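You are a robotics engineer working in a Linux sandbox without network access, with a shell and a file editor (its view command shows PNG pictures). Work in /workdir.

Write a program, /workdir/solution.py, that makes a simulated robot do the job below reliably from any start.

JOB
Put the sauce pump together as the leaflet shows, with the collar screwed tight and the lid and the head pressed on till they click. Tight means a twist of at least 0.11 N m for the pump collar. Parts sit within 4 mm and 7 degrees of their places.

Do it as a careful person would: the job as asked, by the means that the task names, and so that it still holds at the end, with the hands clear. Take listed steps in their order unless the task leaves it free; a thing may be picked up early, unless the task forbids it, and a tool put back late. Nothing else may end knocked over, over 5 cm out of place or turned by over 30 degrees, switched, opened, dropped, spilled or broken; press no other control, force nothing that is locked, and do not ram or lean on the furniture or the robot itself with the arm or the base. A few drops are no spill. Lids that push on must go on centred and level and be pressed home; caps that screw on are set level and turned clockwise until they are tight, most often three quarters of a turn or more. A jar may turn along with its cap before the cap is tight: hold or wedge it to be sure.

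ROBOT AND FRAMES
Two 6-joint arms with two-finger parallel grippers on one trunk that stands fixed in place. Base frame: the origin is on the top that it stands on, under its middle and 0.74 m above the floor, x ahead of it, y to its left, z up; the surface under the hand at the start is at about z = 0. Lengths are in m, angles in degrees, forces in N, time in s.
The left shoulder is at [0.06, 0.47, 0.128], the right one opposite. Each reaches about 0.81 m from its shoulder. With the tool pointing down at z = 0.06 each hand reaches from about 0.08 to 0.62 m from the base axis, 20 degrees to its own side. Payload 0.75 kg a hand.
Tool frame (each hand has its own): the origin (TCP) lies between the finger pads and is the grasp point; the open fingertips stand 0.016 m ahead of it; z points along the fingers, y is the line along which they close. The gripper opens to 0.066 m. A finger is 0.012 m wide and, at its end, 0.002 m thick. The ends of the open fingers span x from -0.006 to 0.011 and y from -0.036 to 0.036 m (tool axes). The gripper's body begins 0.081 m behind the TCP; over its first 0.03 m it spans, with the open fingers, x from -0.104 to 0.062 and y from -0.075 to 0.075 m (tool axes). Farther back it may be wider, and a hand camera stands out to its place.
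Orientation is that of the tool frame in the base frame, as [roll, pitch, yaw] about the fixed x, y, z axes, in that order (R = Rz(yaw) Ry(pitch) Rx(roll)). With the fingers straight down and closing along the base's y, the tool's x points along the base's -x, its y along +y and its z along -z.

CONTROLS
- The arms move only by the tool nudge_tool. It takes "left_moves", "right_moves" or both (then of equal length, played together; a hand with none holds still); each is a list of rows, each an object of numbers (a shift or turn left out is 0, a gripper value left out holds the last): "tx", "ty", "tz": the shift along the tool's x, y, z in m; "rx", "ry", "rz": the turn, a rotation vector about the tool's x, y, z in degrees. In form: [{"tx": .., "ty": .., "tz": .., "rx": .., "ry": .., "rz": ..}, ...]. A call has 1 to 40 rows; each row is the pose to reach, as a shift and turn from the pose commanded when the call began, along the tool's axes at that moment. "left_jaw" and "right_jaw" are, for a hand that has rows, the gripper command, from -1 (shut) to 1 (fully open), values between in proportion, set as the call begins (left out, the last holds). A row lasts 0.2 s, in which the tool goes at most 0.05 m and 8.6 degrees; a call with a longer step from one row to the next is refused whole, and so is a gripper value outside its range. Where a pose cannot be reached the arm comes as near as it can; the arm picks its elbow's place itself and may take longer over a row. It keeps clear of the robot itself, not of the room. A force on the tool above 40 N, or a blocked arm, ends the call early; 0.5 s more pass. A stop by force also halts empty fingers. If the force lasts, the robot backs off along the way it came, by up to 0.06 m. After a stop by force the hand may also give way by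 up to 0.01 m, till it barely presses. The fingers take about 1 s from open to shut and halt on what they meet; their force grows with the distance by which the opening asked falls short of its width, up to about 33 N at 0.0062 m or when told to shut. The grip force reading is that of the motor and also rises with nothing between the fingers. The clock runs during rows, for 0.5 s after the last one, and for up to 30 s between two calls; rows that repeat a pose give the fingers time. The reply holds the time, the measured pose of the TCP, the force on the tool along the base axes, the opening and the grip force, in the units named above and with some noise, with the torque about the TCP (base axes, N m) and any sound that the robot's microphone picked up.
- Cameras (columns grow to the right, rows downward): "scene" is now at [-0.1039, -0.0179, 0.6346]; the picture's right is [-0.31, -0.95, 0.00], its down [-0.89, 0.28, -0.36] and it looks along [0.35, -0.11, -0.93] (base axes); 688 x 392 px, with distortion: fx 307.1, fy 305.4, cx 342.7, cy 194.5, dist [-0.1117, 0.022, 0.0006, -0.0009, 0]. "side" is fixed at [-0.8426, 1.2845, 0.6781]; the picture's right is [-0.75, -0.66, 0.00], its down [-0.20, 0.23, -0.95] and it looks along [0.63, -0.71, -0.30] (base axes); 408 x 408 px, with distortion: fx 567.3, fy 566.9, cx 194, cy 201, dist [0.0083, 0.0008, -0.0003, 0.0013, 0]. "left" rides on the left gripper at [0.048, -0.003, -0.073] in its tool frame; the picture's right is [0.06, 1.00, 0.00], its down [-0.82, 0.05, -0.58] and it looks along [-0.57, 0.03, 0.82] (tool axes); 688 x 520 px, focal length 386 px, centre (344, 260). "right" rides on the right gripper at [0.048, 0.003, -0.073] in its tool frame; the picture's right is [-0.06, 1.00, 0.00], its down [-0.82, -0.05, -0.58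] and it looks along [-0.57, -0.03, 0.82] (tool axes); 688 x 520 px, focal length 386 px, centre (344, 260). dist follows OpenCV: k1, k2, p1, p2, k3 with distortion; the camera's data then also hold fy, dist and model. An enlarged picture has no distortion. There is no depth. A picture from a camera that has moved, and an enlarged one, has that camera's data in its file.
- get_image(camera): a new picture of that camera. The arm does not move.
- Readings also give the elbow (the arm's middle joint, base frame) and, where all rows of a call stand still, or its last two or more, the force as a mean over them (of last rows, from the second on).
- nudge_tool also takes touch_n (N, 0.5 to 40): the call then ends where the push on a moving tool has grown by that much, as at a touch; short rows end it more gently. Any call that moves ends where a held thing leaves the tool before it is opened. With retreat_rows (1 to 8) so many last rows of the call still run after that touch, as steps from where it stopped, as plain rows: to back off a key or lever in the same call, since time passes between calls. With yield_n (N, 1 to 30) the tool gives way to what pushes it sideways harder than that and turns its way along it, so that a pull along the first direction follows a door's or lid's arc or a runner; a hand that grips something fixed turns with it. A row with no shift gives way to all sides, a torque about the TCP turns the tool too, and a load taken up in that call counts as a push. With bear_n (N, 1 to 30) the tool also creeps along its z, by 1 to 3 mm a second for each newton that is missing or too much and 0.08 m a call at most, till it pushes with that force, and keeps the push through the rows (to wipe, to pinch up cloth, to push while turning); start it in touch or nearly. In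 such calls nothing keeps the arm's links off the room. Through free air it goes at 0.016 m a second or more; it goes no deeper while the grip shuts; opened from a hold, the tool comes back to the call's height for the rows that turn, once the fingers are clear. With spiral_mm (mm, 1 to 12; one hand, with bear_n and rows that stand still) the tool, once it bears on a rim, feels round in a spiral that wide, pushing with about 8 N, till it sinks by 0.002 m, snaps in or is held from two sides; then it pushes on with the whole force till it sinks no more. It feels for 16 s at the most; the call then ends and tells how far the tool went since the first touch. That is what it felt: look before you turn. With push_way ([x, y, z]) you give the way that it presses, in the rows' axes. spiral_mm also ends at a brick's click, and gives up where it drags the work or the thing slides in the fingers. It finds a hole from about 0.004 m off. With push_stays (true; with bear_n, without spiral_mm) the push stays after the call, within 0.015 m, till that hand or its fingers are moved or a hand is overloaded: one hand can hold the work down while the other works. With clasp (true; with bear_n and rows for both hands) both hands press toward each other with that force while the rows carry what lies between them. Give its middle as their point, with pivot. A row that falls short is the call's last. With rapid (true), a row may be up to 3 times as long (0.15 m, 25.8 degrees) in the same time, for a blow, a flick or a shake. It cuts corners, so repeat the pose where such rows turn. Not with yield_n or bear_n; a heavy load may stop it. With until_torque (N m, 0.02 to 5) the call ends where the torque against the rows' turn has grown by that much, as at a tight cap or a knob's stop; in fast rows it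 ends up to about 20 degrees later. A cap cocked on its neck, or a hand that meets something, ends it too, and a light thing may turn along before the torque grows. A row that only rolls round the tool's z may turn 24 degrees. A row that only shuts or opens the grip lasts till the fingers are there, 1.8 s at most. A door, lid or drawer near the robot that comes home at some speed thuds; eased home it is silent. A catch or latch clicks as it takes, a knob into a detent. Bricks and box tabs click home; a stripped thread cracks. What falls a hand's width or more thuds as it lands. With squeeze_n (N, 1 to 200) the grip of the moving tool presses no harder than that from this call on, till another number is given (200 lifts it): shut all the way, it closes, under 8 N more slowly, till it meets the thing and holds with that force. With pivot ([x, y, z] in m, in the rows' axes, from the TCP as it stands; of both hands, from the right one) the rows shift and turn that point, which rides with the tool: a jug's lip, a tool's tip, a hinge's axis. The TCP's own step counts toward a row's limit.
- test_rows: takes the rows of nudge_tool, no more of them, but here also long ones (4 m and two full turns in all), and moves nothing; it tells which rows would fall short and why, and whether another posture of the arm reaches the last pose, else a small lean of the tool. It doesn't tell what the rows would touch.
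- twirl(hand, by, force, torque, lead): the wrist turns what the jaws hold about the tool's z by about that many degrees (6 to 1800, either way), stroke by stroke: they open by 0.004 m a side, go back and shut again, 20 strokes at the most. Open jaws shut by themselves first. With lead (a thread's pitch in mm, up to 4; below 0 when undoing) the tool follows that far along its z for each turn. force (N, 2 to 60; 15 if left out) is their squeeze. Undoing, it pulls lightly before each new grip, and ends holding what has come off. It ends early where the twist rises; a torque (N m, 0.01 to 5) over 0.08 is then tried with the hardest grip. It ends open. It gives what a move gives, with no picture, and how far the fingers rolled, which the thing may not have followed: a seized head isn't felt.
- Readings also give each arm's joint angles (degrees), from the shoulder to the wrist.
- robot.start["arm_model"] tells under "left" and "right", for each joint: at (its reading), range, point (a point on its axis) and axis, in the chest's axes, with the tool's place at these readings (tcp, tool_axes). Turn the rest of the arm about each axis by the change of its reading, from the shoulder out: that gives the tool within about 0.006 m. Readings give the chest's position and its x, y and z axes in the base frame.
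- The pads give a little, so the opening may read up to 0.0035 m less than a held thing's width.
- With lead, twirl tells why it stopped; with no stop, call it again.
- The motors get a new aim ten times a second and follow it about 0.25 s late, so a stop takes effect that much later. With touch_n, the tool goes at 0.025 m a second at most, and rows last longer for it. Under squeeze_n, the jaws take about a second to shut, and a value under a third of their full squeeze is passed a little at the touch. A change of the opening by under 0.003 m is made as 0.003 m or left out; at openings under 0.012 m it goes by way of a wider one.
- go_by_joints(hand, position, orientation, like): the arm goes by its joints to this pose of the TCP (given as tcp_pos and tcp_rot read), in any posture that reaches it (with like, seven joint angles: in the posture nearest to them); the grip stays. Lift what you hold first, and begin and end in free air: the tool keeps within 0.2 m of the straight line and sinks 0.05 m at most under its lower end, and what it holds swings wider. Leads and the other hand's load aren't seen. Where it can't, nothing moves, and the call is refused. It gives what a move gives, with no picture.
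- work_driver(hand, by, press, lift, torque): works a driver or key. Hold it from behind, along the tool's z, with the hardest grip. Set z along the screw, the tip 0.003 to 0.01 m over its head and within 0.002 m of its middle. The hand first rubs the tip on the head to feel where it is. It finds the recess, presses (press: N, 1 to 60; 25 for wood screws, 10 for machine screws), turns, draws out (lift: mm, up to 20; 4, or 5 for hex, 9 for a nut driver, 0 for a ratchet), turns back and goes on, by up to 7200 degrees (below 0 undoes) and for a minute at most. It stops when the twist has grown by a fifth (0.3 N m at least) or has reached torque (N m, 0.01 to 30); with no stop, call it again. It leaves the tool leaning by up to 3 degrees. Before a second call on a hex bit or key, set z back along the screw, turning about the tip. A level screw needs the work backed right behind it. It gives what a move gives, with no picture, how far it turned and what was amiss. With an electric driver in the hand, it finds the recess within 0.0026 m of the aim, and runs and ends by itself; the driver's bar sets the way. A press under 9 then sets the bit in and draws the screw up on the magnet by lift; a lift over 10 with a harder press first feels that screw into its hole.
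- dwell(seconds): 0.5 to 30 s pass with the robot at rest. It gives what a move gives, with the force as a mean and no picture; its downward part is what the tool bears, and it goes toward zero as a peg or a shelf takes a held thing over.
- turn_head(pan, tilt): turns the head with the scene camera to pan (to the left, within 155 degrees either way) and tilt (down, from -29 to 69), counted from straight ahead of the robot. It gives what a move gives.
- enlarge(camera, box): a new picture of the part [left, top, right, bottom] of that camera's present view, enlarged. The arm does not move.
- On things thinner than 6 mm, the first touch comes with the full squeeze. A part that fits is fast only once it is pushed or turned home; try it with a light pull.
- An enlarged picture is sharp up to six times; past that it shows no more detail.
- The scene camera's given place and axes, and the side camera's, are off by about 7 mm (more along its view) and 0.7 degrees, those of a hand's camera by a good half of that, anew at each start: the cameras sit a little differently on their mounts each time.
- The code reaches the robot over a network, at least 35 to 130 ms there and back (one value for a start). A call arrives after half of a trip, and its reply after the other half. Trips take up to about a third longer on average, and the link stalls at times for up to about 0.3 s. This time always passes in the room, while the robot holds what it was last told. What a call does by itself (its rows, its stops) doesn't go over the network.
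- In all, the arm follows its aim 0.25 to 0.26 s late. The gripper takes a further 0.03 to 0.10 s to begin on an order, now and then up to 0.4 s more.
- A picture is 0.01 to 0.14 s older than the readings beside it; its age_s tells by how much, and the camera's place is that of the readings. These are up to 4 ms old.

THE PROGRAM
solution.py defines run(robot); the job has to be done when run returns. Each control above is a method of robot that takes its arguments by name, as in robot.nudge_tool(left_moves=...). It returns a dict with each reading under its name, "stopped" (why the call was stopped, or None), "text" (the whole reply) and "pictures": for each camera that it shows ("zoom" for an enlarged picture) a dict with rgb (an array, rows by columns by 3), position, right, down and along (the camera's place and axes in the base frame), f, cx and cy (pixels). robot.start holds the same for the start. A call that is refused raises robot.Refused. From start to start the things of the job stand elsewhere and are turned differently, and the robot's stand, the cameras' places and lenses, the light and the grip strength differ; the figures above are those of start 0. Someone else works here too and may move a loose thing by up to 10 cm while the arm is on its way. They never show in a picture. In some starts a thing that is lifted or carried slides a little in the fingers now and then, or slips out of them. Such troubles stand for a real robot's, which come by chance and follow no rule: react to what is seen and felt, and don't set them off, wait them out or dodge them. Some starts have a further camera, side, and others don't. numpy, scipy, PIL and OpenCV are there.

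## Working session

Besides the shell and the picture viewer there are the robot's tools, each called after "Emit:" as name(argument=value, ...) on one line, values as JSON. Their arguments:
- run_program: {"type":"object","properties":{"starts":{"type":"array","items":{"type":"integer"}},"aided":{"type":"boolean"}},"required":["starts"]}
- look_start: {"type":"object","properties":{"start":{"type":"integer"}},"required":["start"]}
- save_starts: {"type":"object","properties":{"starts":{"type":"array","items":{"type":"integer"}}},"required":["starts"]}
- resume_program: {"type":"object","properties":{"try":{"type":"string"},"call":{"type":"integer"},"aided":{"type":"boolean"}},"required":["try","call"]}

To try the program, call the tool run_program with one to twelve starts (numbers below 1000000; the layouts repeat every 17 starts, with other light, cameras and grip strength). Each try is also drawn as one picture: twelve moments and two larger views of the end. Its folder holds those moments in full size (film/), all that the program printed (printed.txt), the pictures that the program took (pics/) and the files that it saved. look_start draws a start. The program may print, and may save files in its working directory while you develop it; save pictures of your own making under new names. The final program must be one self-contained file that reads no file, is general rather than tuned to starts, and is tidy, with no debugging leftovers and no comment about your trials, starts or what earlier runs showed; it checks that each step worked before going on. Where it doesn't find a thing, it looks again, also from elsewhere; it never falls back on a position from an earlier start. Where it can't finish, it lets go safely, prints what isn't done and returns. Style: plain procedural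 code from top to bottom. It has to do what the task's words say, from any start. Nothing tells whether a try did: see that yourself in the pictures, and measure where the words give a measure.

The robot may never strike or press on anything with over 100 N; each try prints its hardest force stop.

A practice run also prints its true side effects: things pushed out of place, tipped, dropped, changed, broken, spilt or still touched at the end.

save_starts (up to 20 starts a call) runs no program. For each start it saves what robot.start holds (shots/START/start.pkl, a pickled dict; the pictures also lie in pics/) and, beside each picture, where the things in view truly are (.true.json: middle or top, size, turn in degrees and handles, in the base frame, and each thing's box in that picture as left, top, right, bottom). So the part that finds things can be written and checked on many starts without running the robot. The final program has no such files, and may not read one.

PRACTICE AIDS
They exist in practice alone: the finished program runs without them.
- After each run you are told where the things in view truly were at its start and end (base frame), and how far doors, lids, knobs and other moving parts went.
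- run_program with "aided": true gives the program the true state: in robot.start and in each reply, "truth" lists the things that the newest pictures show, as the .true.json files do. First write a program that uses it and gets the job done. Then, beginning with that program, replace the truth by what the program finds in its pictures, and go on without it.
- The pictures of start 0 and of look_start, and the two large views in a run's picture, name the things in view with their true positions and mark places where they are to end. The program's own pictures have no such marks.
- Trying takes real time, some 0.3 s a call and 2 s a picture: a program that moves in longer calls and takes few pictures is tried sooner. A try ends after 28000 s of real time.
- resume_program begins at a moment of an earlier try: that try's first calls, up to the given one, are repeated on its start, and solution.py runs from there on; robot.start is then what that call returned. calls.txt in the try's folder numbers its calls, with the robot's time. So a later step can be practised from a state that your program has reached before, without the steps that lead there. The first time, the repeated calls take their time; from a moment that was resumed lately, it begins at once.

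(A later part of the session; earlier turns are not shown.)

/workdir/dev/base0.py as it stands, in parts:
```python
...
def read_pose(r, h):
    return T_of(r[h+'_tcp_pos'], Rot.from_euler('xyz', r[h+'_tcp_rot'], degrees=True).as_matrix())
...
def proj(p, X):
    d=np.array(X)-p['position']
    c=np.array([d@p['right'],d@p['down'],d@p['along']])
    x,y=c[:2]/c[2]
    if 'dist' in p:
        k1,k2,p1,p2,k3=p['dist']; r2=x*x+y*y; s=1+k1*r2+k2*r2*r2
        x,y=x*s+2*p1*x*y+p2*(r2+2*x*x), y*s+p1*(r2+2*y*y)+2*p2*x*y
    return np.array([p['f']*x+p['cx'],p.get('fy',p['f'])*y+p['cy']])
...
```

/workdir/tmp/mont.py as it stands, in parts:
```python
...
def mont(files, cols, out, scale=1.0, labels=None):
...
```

View /workdir/tmp/a.png

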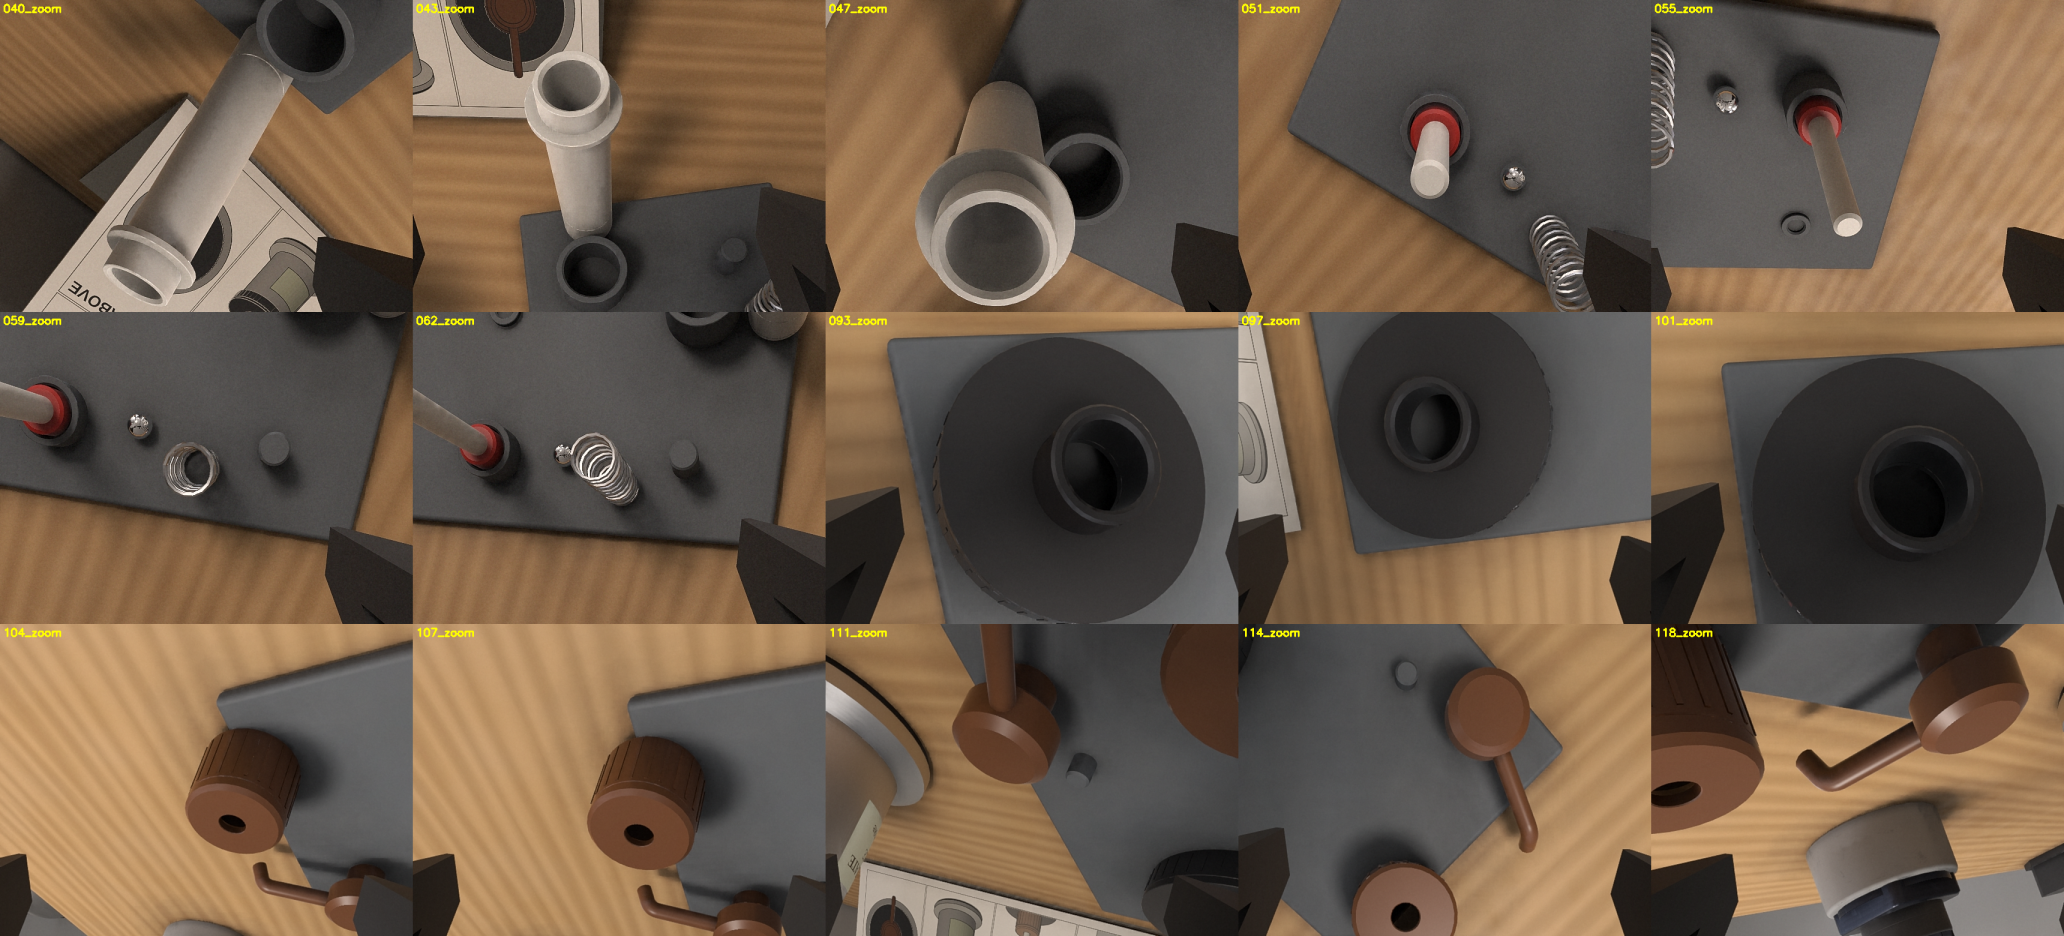

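```bash
cd /workdir; cat > dev/vis0.py <<'EOF'
import numpy as np, cv2, pickle
from scipy.spatial.transform import Rotation as Rot
from scipy.spatial import ConvexHull
from scipy.ndimage import gaussian_filter1d
MM=0.001
def pose(p=(0,0,0),R=np.eye(3)):
    T=np.eye(4); T[:3,:3]=R; T[:3,3]=p; return T
inv=np.linalg.inv
def apply(T,P): return np.asarray(P)@T[:3,:3].T+T[:3,3]
def unit(v): return v/(np.linalg.norm(v,axis=-1,keepdims=True)+1e-12)
def turn(v): return Rot.from_rotvec(v).as_matrix()
PROFILE={
 'pot':[(0,0),(62,0),(62,9),(48.5,10),(48.5,118),(45.5,118),(45.5,12),(0,12)],
 'lid':[(15.5,17),(49,17),(49,0),(52.5,0),(52.5,20),(19.5,20),(19.5,40),(15.5,40),(15.5,17)],
 'barrel':[(0,0),(14.5,0),(14.5,117),(19.5,117),(19.5,120),(14.5,120),(14.5,130),(11.5,130),(11.5,12),(0,12)],
 'plunger':[(0,0),(10.5,0),(10.5,22),(6,22),(6,98.5),(4.5,100),(0,100)],
 'collar':[(7,32),(20,32),(20,0),(24.5,0),(24.5,34),(22.5,36),(7,36),(7,32)],
 'head':[(0,14),(6.5,14),(6.5,0),(11,0),(11,14),(19,14),(19,28),(16,31),(0,31)],
}
TUBE={'head':(np.array([(19,0,22),(55,0,20),(64,0,10)])*MM,4.5*MM)}
def blocked_by_profile(profile,P,eye):
    pr=np.array(profile)*MM; r0,z0=pr[:-1].T; r1,z1=pr[1:].T
    d=eye-P; L=np.linalg.norm(d,axis=1,keepdims=True); d=d/L
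    flat=np.abs(z1-z0)<1e-6
    with np.errstate(all='ignore'):
        t=(z0-P[:,2:])/d[:,2:]
        r=np.hypot(P[:,:1]+t*d[:,:1],P[:,1:2]+t*d[:,1:2])
        hit=flat&(t>1e-4)&(t<L)&((r-r0)*(r-r1)<0)
        k=(r1-r0)/(z1-z0); m=r0+k*(P[:,2:]-z0); n=k*d[:,2:]
        a=(d[:,:2]**2).sum(1,keepdims=True)-n*n; b=(P[:,:2]*d[:,:2]).sum(1,keepdims=True)-m*n; c=(P[:,:2]**2).sum(1,keepdims=True)-m*m
        for s in (1,-1):
            t=(-b+s*np.sqrt(b*b-a*c))/a; z=P[:,2:]+t*d[:,2:]
            hit|=~flat&(t>1e-4)&(t<L)&((z-z0)*(z-z1)<0)
    return hit.any(1)
def outline(name,eye,step):
    pr=np.array(PROFILE[name])*MM; seg=np.diff(pr,axis=0); nrm=unit(seg[:,::-1]*[1,-1])
    P,D,N,I=[],[],[],[]
    def add(r,z,a,dr,dt,dz,n,ids):
        c,s=np.cos(a),np.sin(a); o=np.ones_like(c*r*z)
        P.append(np.c_[r*c*o,r*s*o,z*o]); D.append(np.c_[(dr*c-dt*s)*o,(dr*s+dt*c)*o,dz*o]); N.append(np.c_[n[0]*c*o,n[0]*s*o,n[1]*o]); I.append(ids)
    for i,(r,z) in enumerate(pr[:-1]):
        if r>0:
            a=np.linspace(0,2*np.pi,max(8,int(2*np.pi*r/step)),endpoint=False)
            add(r,z,a,0,1,0,unit(nrm[i]+nrm[i-1]),np.tile([i,0],(len(a),1)))
        n=nrm[i]
        if n[0]>0.2:
            c=(n@pr[i]-n[1]*eye[2])/(n[0]*np.hypot(*eye[:2])+1e-9)
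            k=int(np.linalg.norm(seg[i])*np.hypot(*eye[:2])/np.linalg.norm(eye)/step)
            if abs(c)<1 and k:
                u=(np.arange(k)+0.5)/k
                for s in (1,-1):
                    add(r+u*seg[i,0],z+u*seg[i,1],np.arctan2(eye[1],eye[0])+s*np.arccos(c),seg[i,0],0,seg[i,1],n,np.c_[np.full(k,i),u])
    if name in TUBE:
        line,r=TUBE[name]
        for j,(a,b) in enumerate(zip(line,line[1:])):
            k=int(np.linalg.norm(b-a)/step)+1; u=(np.arange(k)+0.5)/k
            C=a+u[:,None]*(b-a); n=unit(np.cross(b-a,eye-C))
            for s in (1,-1):
                P.append(C+s*r*n); D.append(np.tile(b-a,(k,1))); N.append(s*n); I.append(np.c_[np.full(k,100+j),u])
    return np.vstack(P),unit(np.vstack(D)),np.vstack(N),np.vstack(I)
def hull(points): return ConvexHull(points).equations
def blocked_by_hull(eq,P,eye,margin=0):
    a=P@eq[:,:3].T+eq[:,3]-margin; b=(eye-P)@eq[:,:3].T
    with np.errstate(all='ignore'): t=-a/b
    return np.where(b<0,t,0).max(1).clip(0)<np.where(b>0,t,1).min(1).clip(None,1)
FINGER=np.array([(-6,0,16),(7,0,16),(-6,2,16),(7,2,16),(-22,0,-50),(25,0,-50),(-22,28,-50),(25,28,-50),(-22,0,-80),(25,0,-80),(-22,30,-80),(25,30,-80)])*MM
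def finger_hulls(w): return [hull((FINGER+[0,w/2,0])*[1,s,1]) for s in (1,-1)]
FR={}
def world(n):
    p,T=FR[n]; return T if p is None else world(p)@T
def chain(n): return [] if n is None else [n]+chain(FR[n][0])
def cam_pose(p): return pose(p['position'],Rot.from_matrix(np.c_[p['right'],p['down'],p['along']]).as_matrix())
def make_view(p,frame):
    img=np.sqrt(p['rgb'].astype(np.float32)+6)*16
    img=cv2.GaussianBlur(img,(0,0),1.0)
    gx=cv2.Sobel(img,cv2.CV_32F,1,0,ksize=1)/2; gy=cv2.Sobel(img,cv2.CV_32F,0,1,ksize=1)/2
    return dict(frame=frame,f=p['f'],c=np.array([p['cx'],p['cy']])-0.5,rgb=p['rgb'],img=img,gx=gx,gy=gy,hulls=[])
def project(v,P):
    C=apply(inv(world(v['frame'])),P); return v['f']*C[...,:2]/np.maximum(C[...,2:],1e-3)+v['c']
def model_points(v,names,spacing=6,others=None):
    Tc=world(v['frame']); eye=Tc[:3,3]; out=[]
    h,w=v['rgb'].shape[:2]
    for n in names:
        T=world(n); e=apply(inv(T),eye)
        P,D,N,I=outline(n,e,max(spacing*np.linalg.norm(e)/v['f'],0.0012))
        X=apply(T,P); p=project(v,X); Xo=apply(T,P+0.0003*N)
        ok=(p>3).all(1)&(p<[w-4,h-4]).all(1)
        for m in (others or PROFILE):
            if m in FR and ok.any():
                Ti=inv(world(m)); ok[ok]=~blocked_by_profile(PROFILE[m],apply(Ti,Xo[ok]),apply(Ti,eye))
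        for fr,eq,mg in v['hulls']:
            Ti=inv(world(fr)); ok&=~blocked_by_hull(eq,apply(Ti,X),apply(Ti,eye),mg)
        ok&=X[:,2]>{'plunger':0.029}.get(n,-1) if FR[n][0] is None else True
        t=unit(project(v,X+1e-4*D@T[:3,:3].T)-p)
        out.append(dict(name=n,X=X[ok],p=p[ok],n=t[ok,::-1]*[1,-1],I=I[ok],P=P[ok],N=N[ok]))
    return out
def jacobian(v,m,free):
    Tc=world(v['frame']); C=apply(inv(Tc),m['X']); z=C[:,2]
    A=np.zeros((len(z),2,3)); A[:,0,0]=A[:,1,1]=v['f']/z; A[:,:,2]=-v['f']*C[:,:2]/z[:,None]**2
    A=A@Tc[:3,:3].T
    J=[]
    for n,sig in free.items():
        s=(n in chain(m['name']))-(n in chain(v['frame']))
        B=np.eye(3) if FR[n][0] is None else world(FR[n][0])[:3,:3]
        arm=m['X']-world(n)[:3,3]
        J.append(s*np.concatenate([A@B,np.cross(arm[:,None],A)@B],2)*sig)
    return np.concatenate(J,2)
def nudge(free,base,x):
    for k,(n,sig) in enumerate(free.items()):
        d=x[6*k:6*k+6]*sig; T=base[n]
        FR[n]=(FR[n][0],pose(T[:3,3]+d[:3],turn(d[3:])@T[:3,:3]))
def edge_maps(v):
    if 'maps' not in v:
        gx,gy=v['gx'],v['gy']
        a,b,c=(gx*gx).sum(2),(gx*gy).sum(2),(gy*gy).sum(2)
        g=np.sqrt(a+c); th=0.5*np.arctan2(2*b,a-c); v['floor']=max(1.5,1.5*np.median(g))
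        s=g*g/(g*g+(2.5*v['floor'])**2)
        v['maps']=np.stack([s*(np.cos(th-k*np.pi/12)**2)**12-0.12*s for k in range(12)]).astype(np.float32)
    return v['maps']
def search(v,ms,free,x0,rng,count=3000):
    J=np.vstack([jacobian(v,m,free) for m in ms]); p=np.vstack([m['p'] for m in ms]); n=np.vstack([m['n'] for m in ms])
    pick=rng.permutation(len(p))[:250]; J,p,n=J[pick],p[pick],n[pick]
    b=np.round(np.arctan2(n[:,1],n[:,0])*12/np.pi).astype(int)%12
    U,S,Vt=np.linalg.svd(J.reshape(-1,J.shape[2])/np.sqrt(len(p)),full_matrices=False)
    maps=edge_maps(v); h,w=maps.shape[1:]
    X=rng.normal(size=(count,J.shape[2]))*1.3; X[0]=x0; blur=max(1.5,S[0]/12)
    X[1:]=((X[1:]-x0)@Vt.T*(S>blur))@Vt+x0
    while True:
        k=max(1,int(blur/1.5))
        M=np.stack([cv2.GaussianBlur(cv2.resize(m,(w//k,h//k),interpolation=cv2.INTER_AREA),(0,0),blur/k) for m in maps])
        M=np.sqrt(M.clip(0)+0.005)
        q=(p+((X-x0)@J.reshape(-1,J.shape[2]).T).reshape(len(X),-1,2)+0.5)/k
        sc=M[b,q[...,1].astype(int).clip(0,h//k-1),q[...,0].astype(int).clip(0,w//k-1)].mean(1)
        sc=sc/sc.max()-0.004*(X*X).sum(1)
        best=X[np.argsort(-sc)[:40]]
        if blur<=1.5: return best[0]
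        X=np.repeat(best,40,0); noise=(rng.normal(size=(len(X),len(S)))*np.minimum(0.8*blur/(S+1e-9),0.5)*(S>0.5))@Vt; noise[::40]=0; X=X+noise
        blur=max(1.5,blur*0.65) if blur>1.7 else blur-0.1
def edge_profiles(v,p,n,R):
    s=np.arange(-R-1,R+1.25,0.5); t=n[:,::-1]*[1,-1]; acc=0
    for o in (-2,0,2):
        q=(p[:,None]+o*t[:,None]+s[None,:,None]*n[:,None]).astype(np.float32)
        acc=acc+cv2.remap(v['img'],q[...,0],q[...,1],cv2.INTER_LINEAR,borderMode=cv2.BORDER_REPLICATE)/3
    g=np.linalg.norm(acc[:,2:]-acc[:,:-2],axis=2)
    l,c,r=g[:,:-2],g[:,1:-1],g[:,2:]
    peak=(c>=l)&(c>r)&(c>1.2)
    at=s[2:-2]+0.25*np.clip((l-r)/np.minimum(l-2*c+r,-1e-6),-1,1)
    return at,peak*c*c/(c*c+16)
def fit(views,names,free,coarse=True,scales=(3,2,1.3,0.9,0.7)):
    free={n:np.r_[np.broadcast_to(s[0],3)*MM,np.radians(np.broadcast_to(s[1],3))] for n,s in free.items()}
    base={n:FR[n][1].copy() for n in free}; x=np.zeros(6*len(free)); rng=np.random.default_rng(0)
    if coarse:
        for v in views:
            ms=model_points(v,names)
            if sum(len(m['p']) for m in ms)>20: x=search(v,ms,free,x,rng); nudge(free,base,x)
    for sg in scales:
        rows=[]
        for v in views:
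            for m in model_points(v,names):
                if len(m['p']):
                    m['at'],m['w']=edge_profiles(v,m['p'],m['n'],int(3*sg+1)); m['J']=np.einsum('ij,ijk->ik',m['n'],jacobian(v,m,free)); m['v']=v; rows.append(m)
        if not rows: return []
        at,w0,J=(np.vstack([m[k] for m in rows]) for k in ('at','w','J')); dx=np.zeros_like(x)
        for it in range(8):
            w=w0*np.exp(-0.5*((at-(J@dx)[:,None])/sg)**2); w/=w.sum(1,keepdims=True)+0.15
            W=w.sum(1)/(2*sg)**2
            dx=np.linalg.solve(J.T@(J*W[:,None])+np.eye(len(x)),J.T@((w*at).sum(1)/(2*sg)**2)-x)
        x=x+dx; nudge(free,base,x)
    for m in rows:
        d=m['at']-(m['J']@dx)[:,None]; w=m['w']*np.exp(-0.5*(d/1.5)**2); k=w.argmax(1); i=np.arange(len(k))
        m['d']=d[i,k]; m['q']=w[i,k]
    return rows
def overlay(v,names,scale=1,rows=None):
    im=cv2.resize(v['rgb'][:,:,::-1],None,fx=scale,fy=scale,interpolation=cv2.INTER_CUBIC)
    for m in model_points(v,names,8):
        for p in m['p']: cv2.circle(im,tuple(int(a) for a in ((p+0.5)*scale-0.5)*8),8,(0,255,0),-1,cv2.LINE_AA,3)
    return im
EOF
cat > dev/t1.py <<'EOF'
import sys; sys.path[:0]=['/workdir/dev','/workdir/tmp']
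from vis0 import *; from mont import mont
import base0, time
np.set_printoptions(precision=2,suppress=True,linewidth=170)
NAME={'sauce pot':'pot','pot lid':'lid','pump barrel':'barrel','pump plunger':'plunger','pump collar':'collar','pump head':'head'}
def setup(L):
    for e in L:
        for t in e['r']['truth']:
            if t['name'] in NAME and NAME[t['name']] not in FR:
                n=NAME[t['name']]; p=np.array(t['centre']); p[2]=t['foot_top_z'][0]; R=turn([0,0,np.radians(t['yaw']-90)])
                if n=='head': p[:2]-=R[:2,0]*0.0245
                FR[n]=(None,pose(p,R))
if __name__=='__main__':
    L=pickle.load(open(sys.argv[1]+'/log.pkl','rb')); setup(L)
    ims=[]
    for e in L[1:7]:
        p=e['r']['pictures']['zoom']; n=NAME[e['tag'][2:]]
        FR['cam']=(None,cam_pose(p)); v=make_view(p,'cam'); t=time.time()
        rows=fit([v],[n],{'cam':(5,0.5),n:(0.1,(0.1,0.1,10))})
        print(n,(world('cam')[:3,3]-p['position'])*1000,rows[0]['q'].mean(),time.time()-t)
        ims.append(overlay(v,[n],1.5)[:,200:830])
    mont(ims,3,'/workdir/tmp/a.png')
EOF
python3 dev/t1.py runs/006_start1
```

```text
pot [ 3.01  1.06 -5.  ] 0.6417708647489262 0.15559816360473633
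lid [ 5.86  2.36 -3.61] 0.6683288717713531 0.11896538734436035
collar [ 11.1    4.   -12.27] 0.6991526351594516 0.08417391777038574
head [10.16  0.05 -2.68] 0.5882676424899652 0.08829784393310547
barrel [13.22 -3.41 -1.82] 0.6876584628374077 0.08135843276977539
plunger [ 9.06 -3.    1.8 ] 0.8342797905962981 0.0727236270904541
```

View /workdir/tmp/a.png

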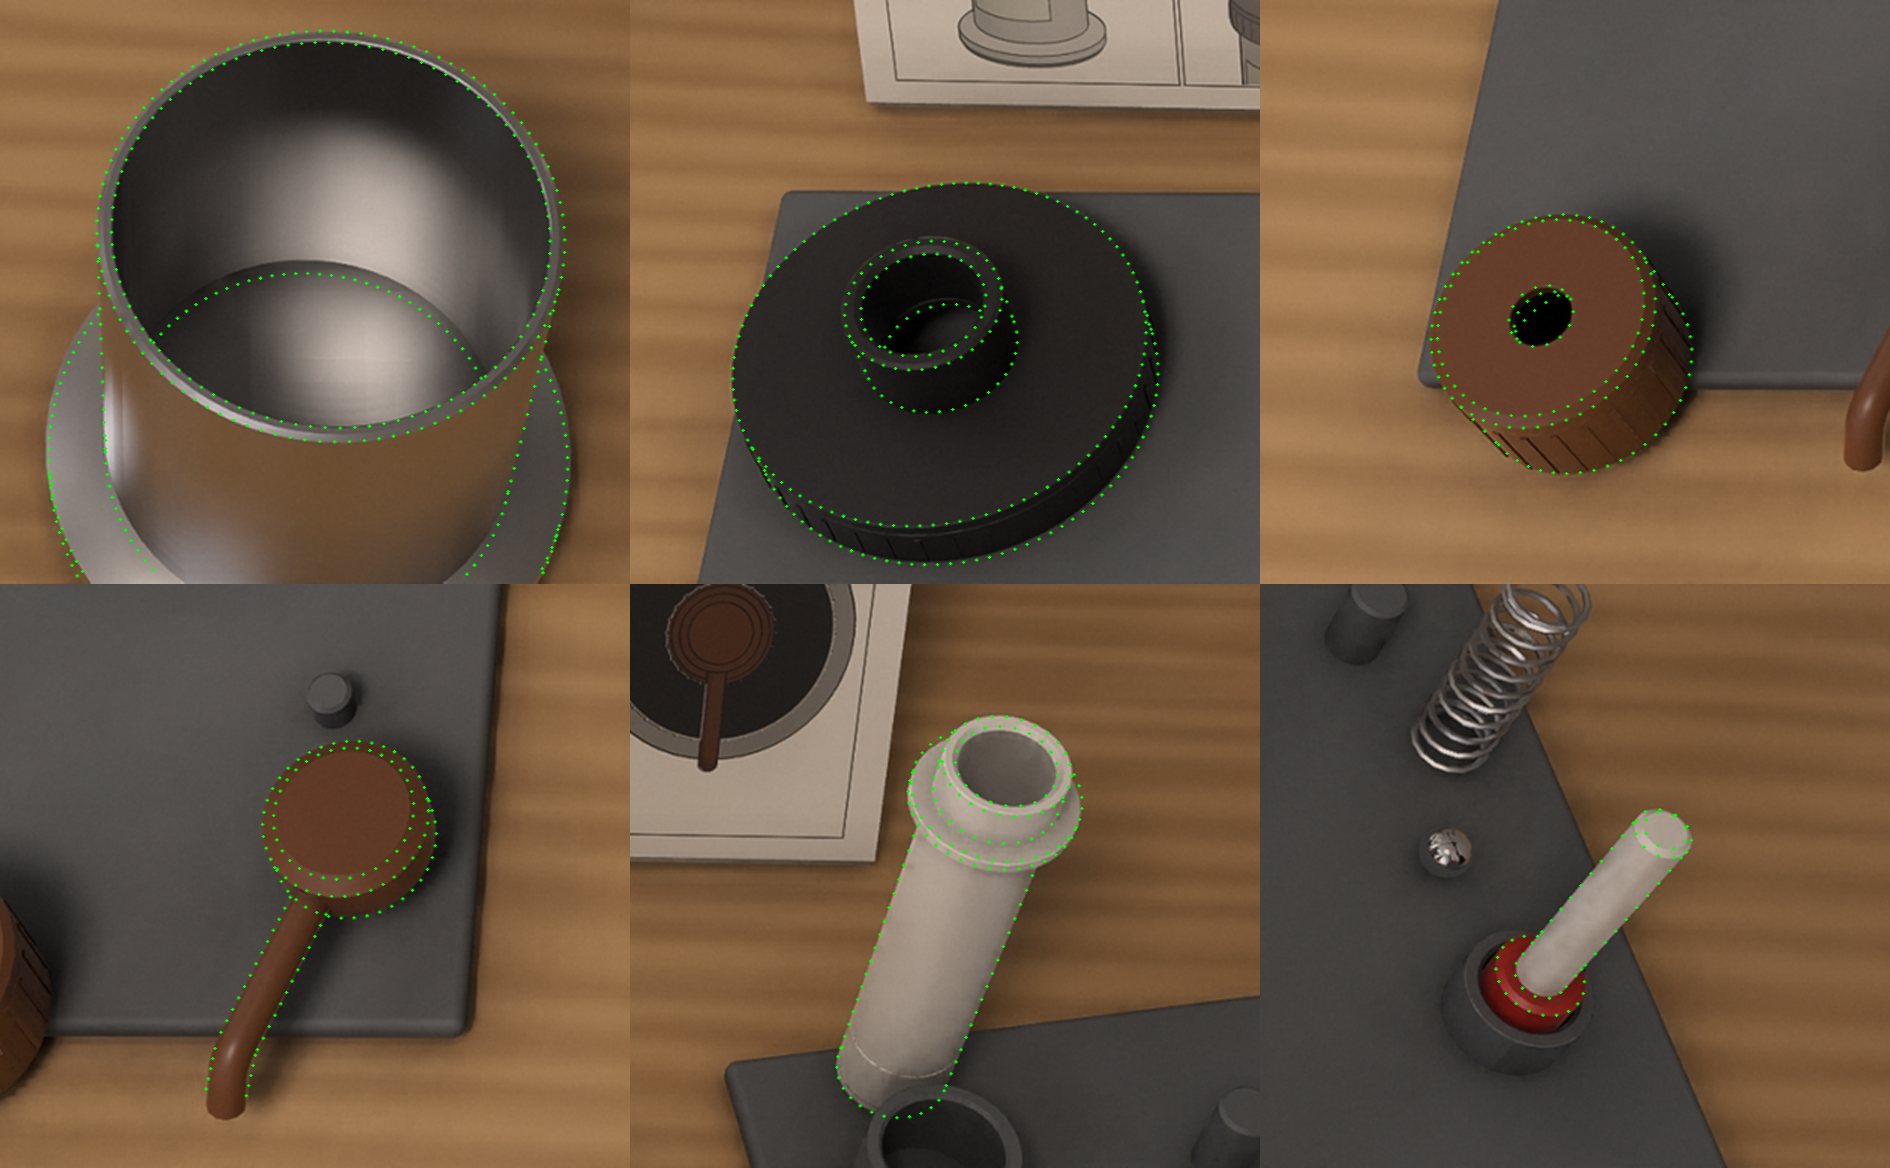

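```bash
cd /workdir; cat > dev/ba.py <<'EOF'
import sys; sys.path[:0]=['/workdir/dev','/workdir/tmp']
from t1 import *
import vis0
S0=dict(pR=62,pz1=3,pz2=9.5,pr=48.5,pz3=12,pri=45.5,pzf=16,pc=0.7,
 lR=52,lz=20,lc=1,lr=19.5,lri=15.5,lnc=0.8,lzi=18,
 br=14.5,bR=19.5,bz1=117,bz2=120,bri=11.5,bs=14.5,bc=1,bzl=14,
 uR=10.5,uz=22,uc=1.2,ur=6,uc2=1.5,
 cR=24.5,cc=2,ch=7,
 hR=19,hz=14,hc=3,hs=11,hi=6.5,hx=55,hz1=22,hz2=20,hx3=64,hz3=9,ht=4.5,hc2=2,hcz=3)
def shapes(s):
    globals().update(s)
    PROFILE.update({
 'pot':[(0,0),(pR,0),(pR,pz1),(pR,pz2),(pr,pz3),(pr,118),(pri,118),(pri,pzf),(0,pzf)],
 'lid':[(lri,lzi),(49,lzi),(49,0),(lR,0),(lR,lz-lc),(lR-lc,lz),(lr,lz),(lr,40-lnc),(lr-lnc,40),(lri,40),(lri,lzi)],
 'barrel':[(0,0),(br-bc,0),(br,bc),(br,bz1),(bR,bz1),(bR,bz2),(bs,bz2),(bs,130),(bri,130),(bri,12),(0,12)],
 'plunger':[(0,0),(uR,0),(uR,uz-uc),(uR-uc,uz),(ur,uz),(ur,100-uc2),(ur-uc2,100),(0,100)],
 'collar':[(ch,32),(20,32),(20,0),(cR,0),(cR,36-cc),(cR-cc,36),(ch,36),(ch,32)],
 'head':[(0,14),(hi,14),(hi,0),(hs,0),(hs,hz),(hR-hc2,hz),(hR,hz+hc2),(hR,31-hcz),(hR-hc,31),(0,31)]})
    TUBE['head']=(np.array([(19,0,hz1),(hx,0,hz2),(hx3,0,hz3)])*MM,ht*MM)
def shape_pts(m):
    pr=np.array(PROFILE[m['name']],float)*MM; i=m['I'][:,0].astype(int); u=m['I'][:,1:]
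    out=np.zeros((len(i),3)); a=i<100
    rz=pr[i[a]]*(1-u[a])+pr[i[a]+1]*u[a]
    out[a]=np.c_[unit(m['P'][a,:2])*rz[:,:1],rz[:,1]]
    if (~a).any():
        line,r=TUBE[m['name']]; j=i[~a]-100; out[~a]=line[j]*(1-u[~a])+line[j+1]*u[~a]+r*m['N'][~a]
    return out
names=list(NAME.values())
def load(dirs):
    G=[]
    for d in dirs:
        L=pickle.load(open(d+'/log.pkl','rb')); setup(L)
        for k,e in enumerate(L[1:]):
            if e['tag'] is None: continue
            cam,p=list(e['r']['pictures'].items())[0]
            if e['tag'].startswith('z ') and k>0 or e['tag'].startswith('hz'): g=G[-1]
            else:
                g=dict(name='%s_%d'%(d,k),cam=cam,views=[],read=cam_pose(p),e=e,run=d); G.append(g); FR[g['name']]=(None,g['read'].copy())
            v=make_view(p,g['name']); g['views'].append(v)
            if g['cam']!='zoom':
                FR[g['name']+'t']=(g['name'],inv(g['read'])@base0.read_pose(g['e']['state'],g['cam']))
                v['hulls']=[(g['name']+'t',eq,0.004) for eq in finger_hulls(0.066)]
    return G
if __name__=='__main__':
    s=dict(S0); shapes(s)
    G=load(sys.argv[1:]); P0={n:FR[n][1].copy() for n in names}
    for g in G:
        n=g['name']
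        if g['cam']=='zoom': rows=fit(g['views'],names,{n:(7,0.7)})
        else:
            FR['piv']=(None,g['read']@FR[n+'t'][1]); FR[n]=('piv',inv(FR[n+'t'][1]))
            rows=fit(g['views'],names,{'piv':(6,3)}); FR[n]=(None,world(n))
        g['q']=np.concatenate([m['q'] for m in rows]).mean()
    print([round(g['q'],2) for g in G])
    keys=list(s)
    for it,sg in enumerate([3,3,2,2,2,1.5,1.5,1,1,1]):
        G1=[g for g in G if g['q']>0.3]
        n=len(keys)+6*len(names)+6*len(G1); H=np.zeros((n,n)); b=np.zeros(n)
        for gi,g in enumerate(G1):
            free={k:np.ones(6)*1e-3 for k in names+[g['name']]}
            idx=np.r_[np.arange(len(keys)+6*len(names)),len(keys)+6*len(names)+6*gi+np.arange(6)]; qq=[]
            for v in g['views']:
                for m in model_points(v,names):
                    if not len(m['p']): continue
                    at,w0=edge_profiles(v,m['p'],m['n'],int(3*sg+1)); w=w0*np.exp(-0.5*(at/sg)**2); qq.append(w.max(1)); w/=w.sum(1,keepdims=True)+0.15
                    J=np.einsum('ij,ijk->ik',m['n'],jacobian(v,m,free)); Js=np.zeros((len(J),len(keys))); X0=shape_pts(m); T=world(m['name']); p0=project(v,apply(T,X0))
                    for j,k in enumerate(keys):
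                        if k[0]==dict(pot='p',lid='l',barrel='b',plunger='u',collar='c',head='h')[m['name']]:
                            shapes({**s,k:s[k]+0.1}); Js[:,j]=((project(v,apply(T,shape_pts(m)))-p0)*m['n']).sum(1)/0.1
                    shapes(s); J=np.c_[Js,J]
                    H[np.ix_(idx,idx)]+=J.T@(J*w.sum(1)[:,None])/4; b[idx]+=J.T@(w*at).sum(1)/4
            g['q']=np.concatenate(qq).mean()
        pr=np.r_[np.full(len(keys),1.0),np.tile([1/0.3**2,1/0.3**2,1/0.1**2,100,100,0.01],len(names)),np.tile([1e-3]*3+[1e-4]*3,len(G1))]
        for k,nm in enumerate(names): b[len(keys)+6*k:len(keys)+6*k+3]-=pr[len(keys)+6*k:len(keys)+6*k+3]*(FR[nm][1]-P0[nm])[:3,3]*1000*[1,1,1]
        dx=np.linalg.solve(H+np.diag(pr),b)*1.4
        for j,k in enumerate(keys): s[k]+=dx[j]
        shapes(s); allf={k:np.ones(6)*1e-3 for k in names+[g['name'] for g in G1]}
        nudge(allf,{k:FR[k][1].copy() for k in allf},dx[len(keys):])
        print(it,np.mean([g['q'] for g in G1]).round(3),len(G1))
    print({k:round(float(v),2) for k,v in s.items()})
    for nm in names: print(nm,(FR[nm][1]-P0[nm])[:3,3]*1000)
    pickle.dump((s,FR,[{k:v for k,v in g.items() if k!='views'}|{'e':{'state':g['e']['state'],'cmd':g['e']['cmd']}} for g in G]),open('/workdir/tmp/ba.pkl','wb'))
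    for gi,g in enumerate(G):
        for k,v in enumerate(g['views']): cv2.imwrite('/workdir/tmp/ov/%02d_%d.png'%(gi,k),overlay(v,names,1.5))
EOF
mkdir -p tmp/ov; time python3 dev/ba.py runs/006_start1 runs/006_start18; ls tmp/ov | head -60 | tr '\n' ' '
```

```text
[np.float64(0.58), np.float64(0.8), np.float64(0.79), np.float64(0.76), np.float64(0.77), np.float64(0.78), np.float64(0.72), np.float64(0.75), np.float64(0.79), np.float64(0.79), np.float64(0.8), np.float64(0.66), np.float64(0.67), np.float64(0.66), np.float64(0.77), np.float64(0.77), np.float64(0.8), np.float64(0.81), np.float64(0.49), np.float64(0.66), np.float64(0.68), np.float64(0.71), np.float64(0.71), np.float64(0.67), np.float64(0.68), np.float64(0.48), np.float64(0.77), np.float64(0.55), np.float64(0.56), np.float64(0.53), np.float64(0.78), np.float64(0.76), np.float64(0.58), np.float64(0.69), np.float64(0.67), np.float64(0.6), np.float64(0.75), np.float64(0.75), np.float64(0.73), np.float64(0.73), np.float64(0.73), np.float64(0.71), np.float64(0.69), np.float64(0.73), np.float64(0.76), np.float64(0.75), np.float64(0.62), np.float64(0.63), np.float64(0.59), np.float64(0.69), np.float64(0.71), np.float64(0.67), np.float64(0.74), np.float64(0.61), np.float64(0.66), np.float64(0.69), np.float64(0.75), np.float64(0.73), np.float64(0.72), np.float64(0.7), np.float64(0.68), np.float64(0.69), np.float64(0.62), np.float64(0.59), np.float64(0.59), np.float64(0.83), np.float64(0.82), np.float64(0.6), np.float64(0.71), np.float64(0.69)]
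0 0.81 70
1 0.832 70
2 0.767 70
3 0.789 70
4 0.801 70
5 0.762 70
6 0.78 70
7 0.715 70
8 0.727 70
9 0.73 70
{'pR': 62.16, 'pz1': 3.99, 'pz2': 11.99, 'pr': 48.03, 'pz3': 18.19, 'pri': 45.08, 'pzf': 18.65, 'pc': 0.7, 'lR': 52.47, 'lz': 18.37, 'lc': -0.03, 'lr': 19.91, 'lri': 15.0, 'lnc': -0.05, 'lzi': 18.45, 'br': 14.54, 'bR': 19.49, 'bz1': 115.74, 'bz2': 118.57, 'bri': 10.9, 'bs': 14.5, 'bc': 2.62, 'bzl': 14.0, 'uR': 10.97, 'uz': 22.1, 'uc': 1.87, 'ur': 6.08, 'uc2': 1.42, 'cR': 24.8, 'cc': 2.0, 'ch': 6.74, 'hR': 19.02, 'hz': 15.76, 'hc': 4.0, 'hs': 10.83, 'hi': 6.5, 'hx': 57.6, 'hz1': 21.86, 'hz2': 20.94, 'hx3': 63.9, 'hz3': 9.02, 'ht': 4.36, 'hc2': 0.1, 'hcz': 3.06}
pot [-0.18 -0.51 -0.16]
lid [ 0.11  0.61 -0.2 ]
barrel [ 0.47 -0.48 -0.02]
plunger [-0.19 -0.5   0.11]
collar [-0.19  0.7   0.18]
head [-0.01  0.19  0.1 ]
00_0.png 00_1.png 00_2.png 00_3.png 00_4.png 00_5.png 00_6.png 01_0.png 02_0.png 03_0.png 04_0.png 05_0.png 06_0.png 07_0.png 08_0.png 09_0.png 10_0.png 11_0.png 11_1.png 12_0.png 12_1.png 13_0.png 13_1.png 14_0.png 14_1.png 15_0.png 15_1.png 16_0.png 16_1.png 17_0.png 17_1.png 18_0.png 19_0.png 20_0.png 21_0.png 22_0.png 23_0.png 24_0.png 25_0.png 26_0.png 27_0.png 27_1.png 28_0.png 28_1.png 29_0.png 29_1.png 30_0.png 30_1.png 31_0.png 31_1.png 32_0.png 32_1.png 33_0.png 33_1.png 34_0.png 34_1.png 35_0.png 35_1.png 35_2.png 35_3.png 
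real	0m34.672s
user	0m58.529s
sys	0m2.751s
```

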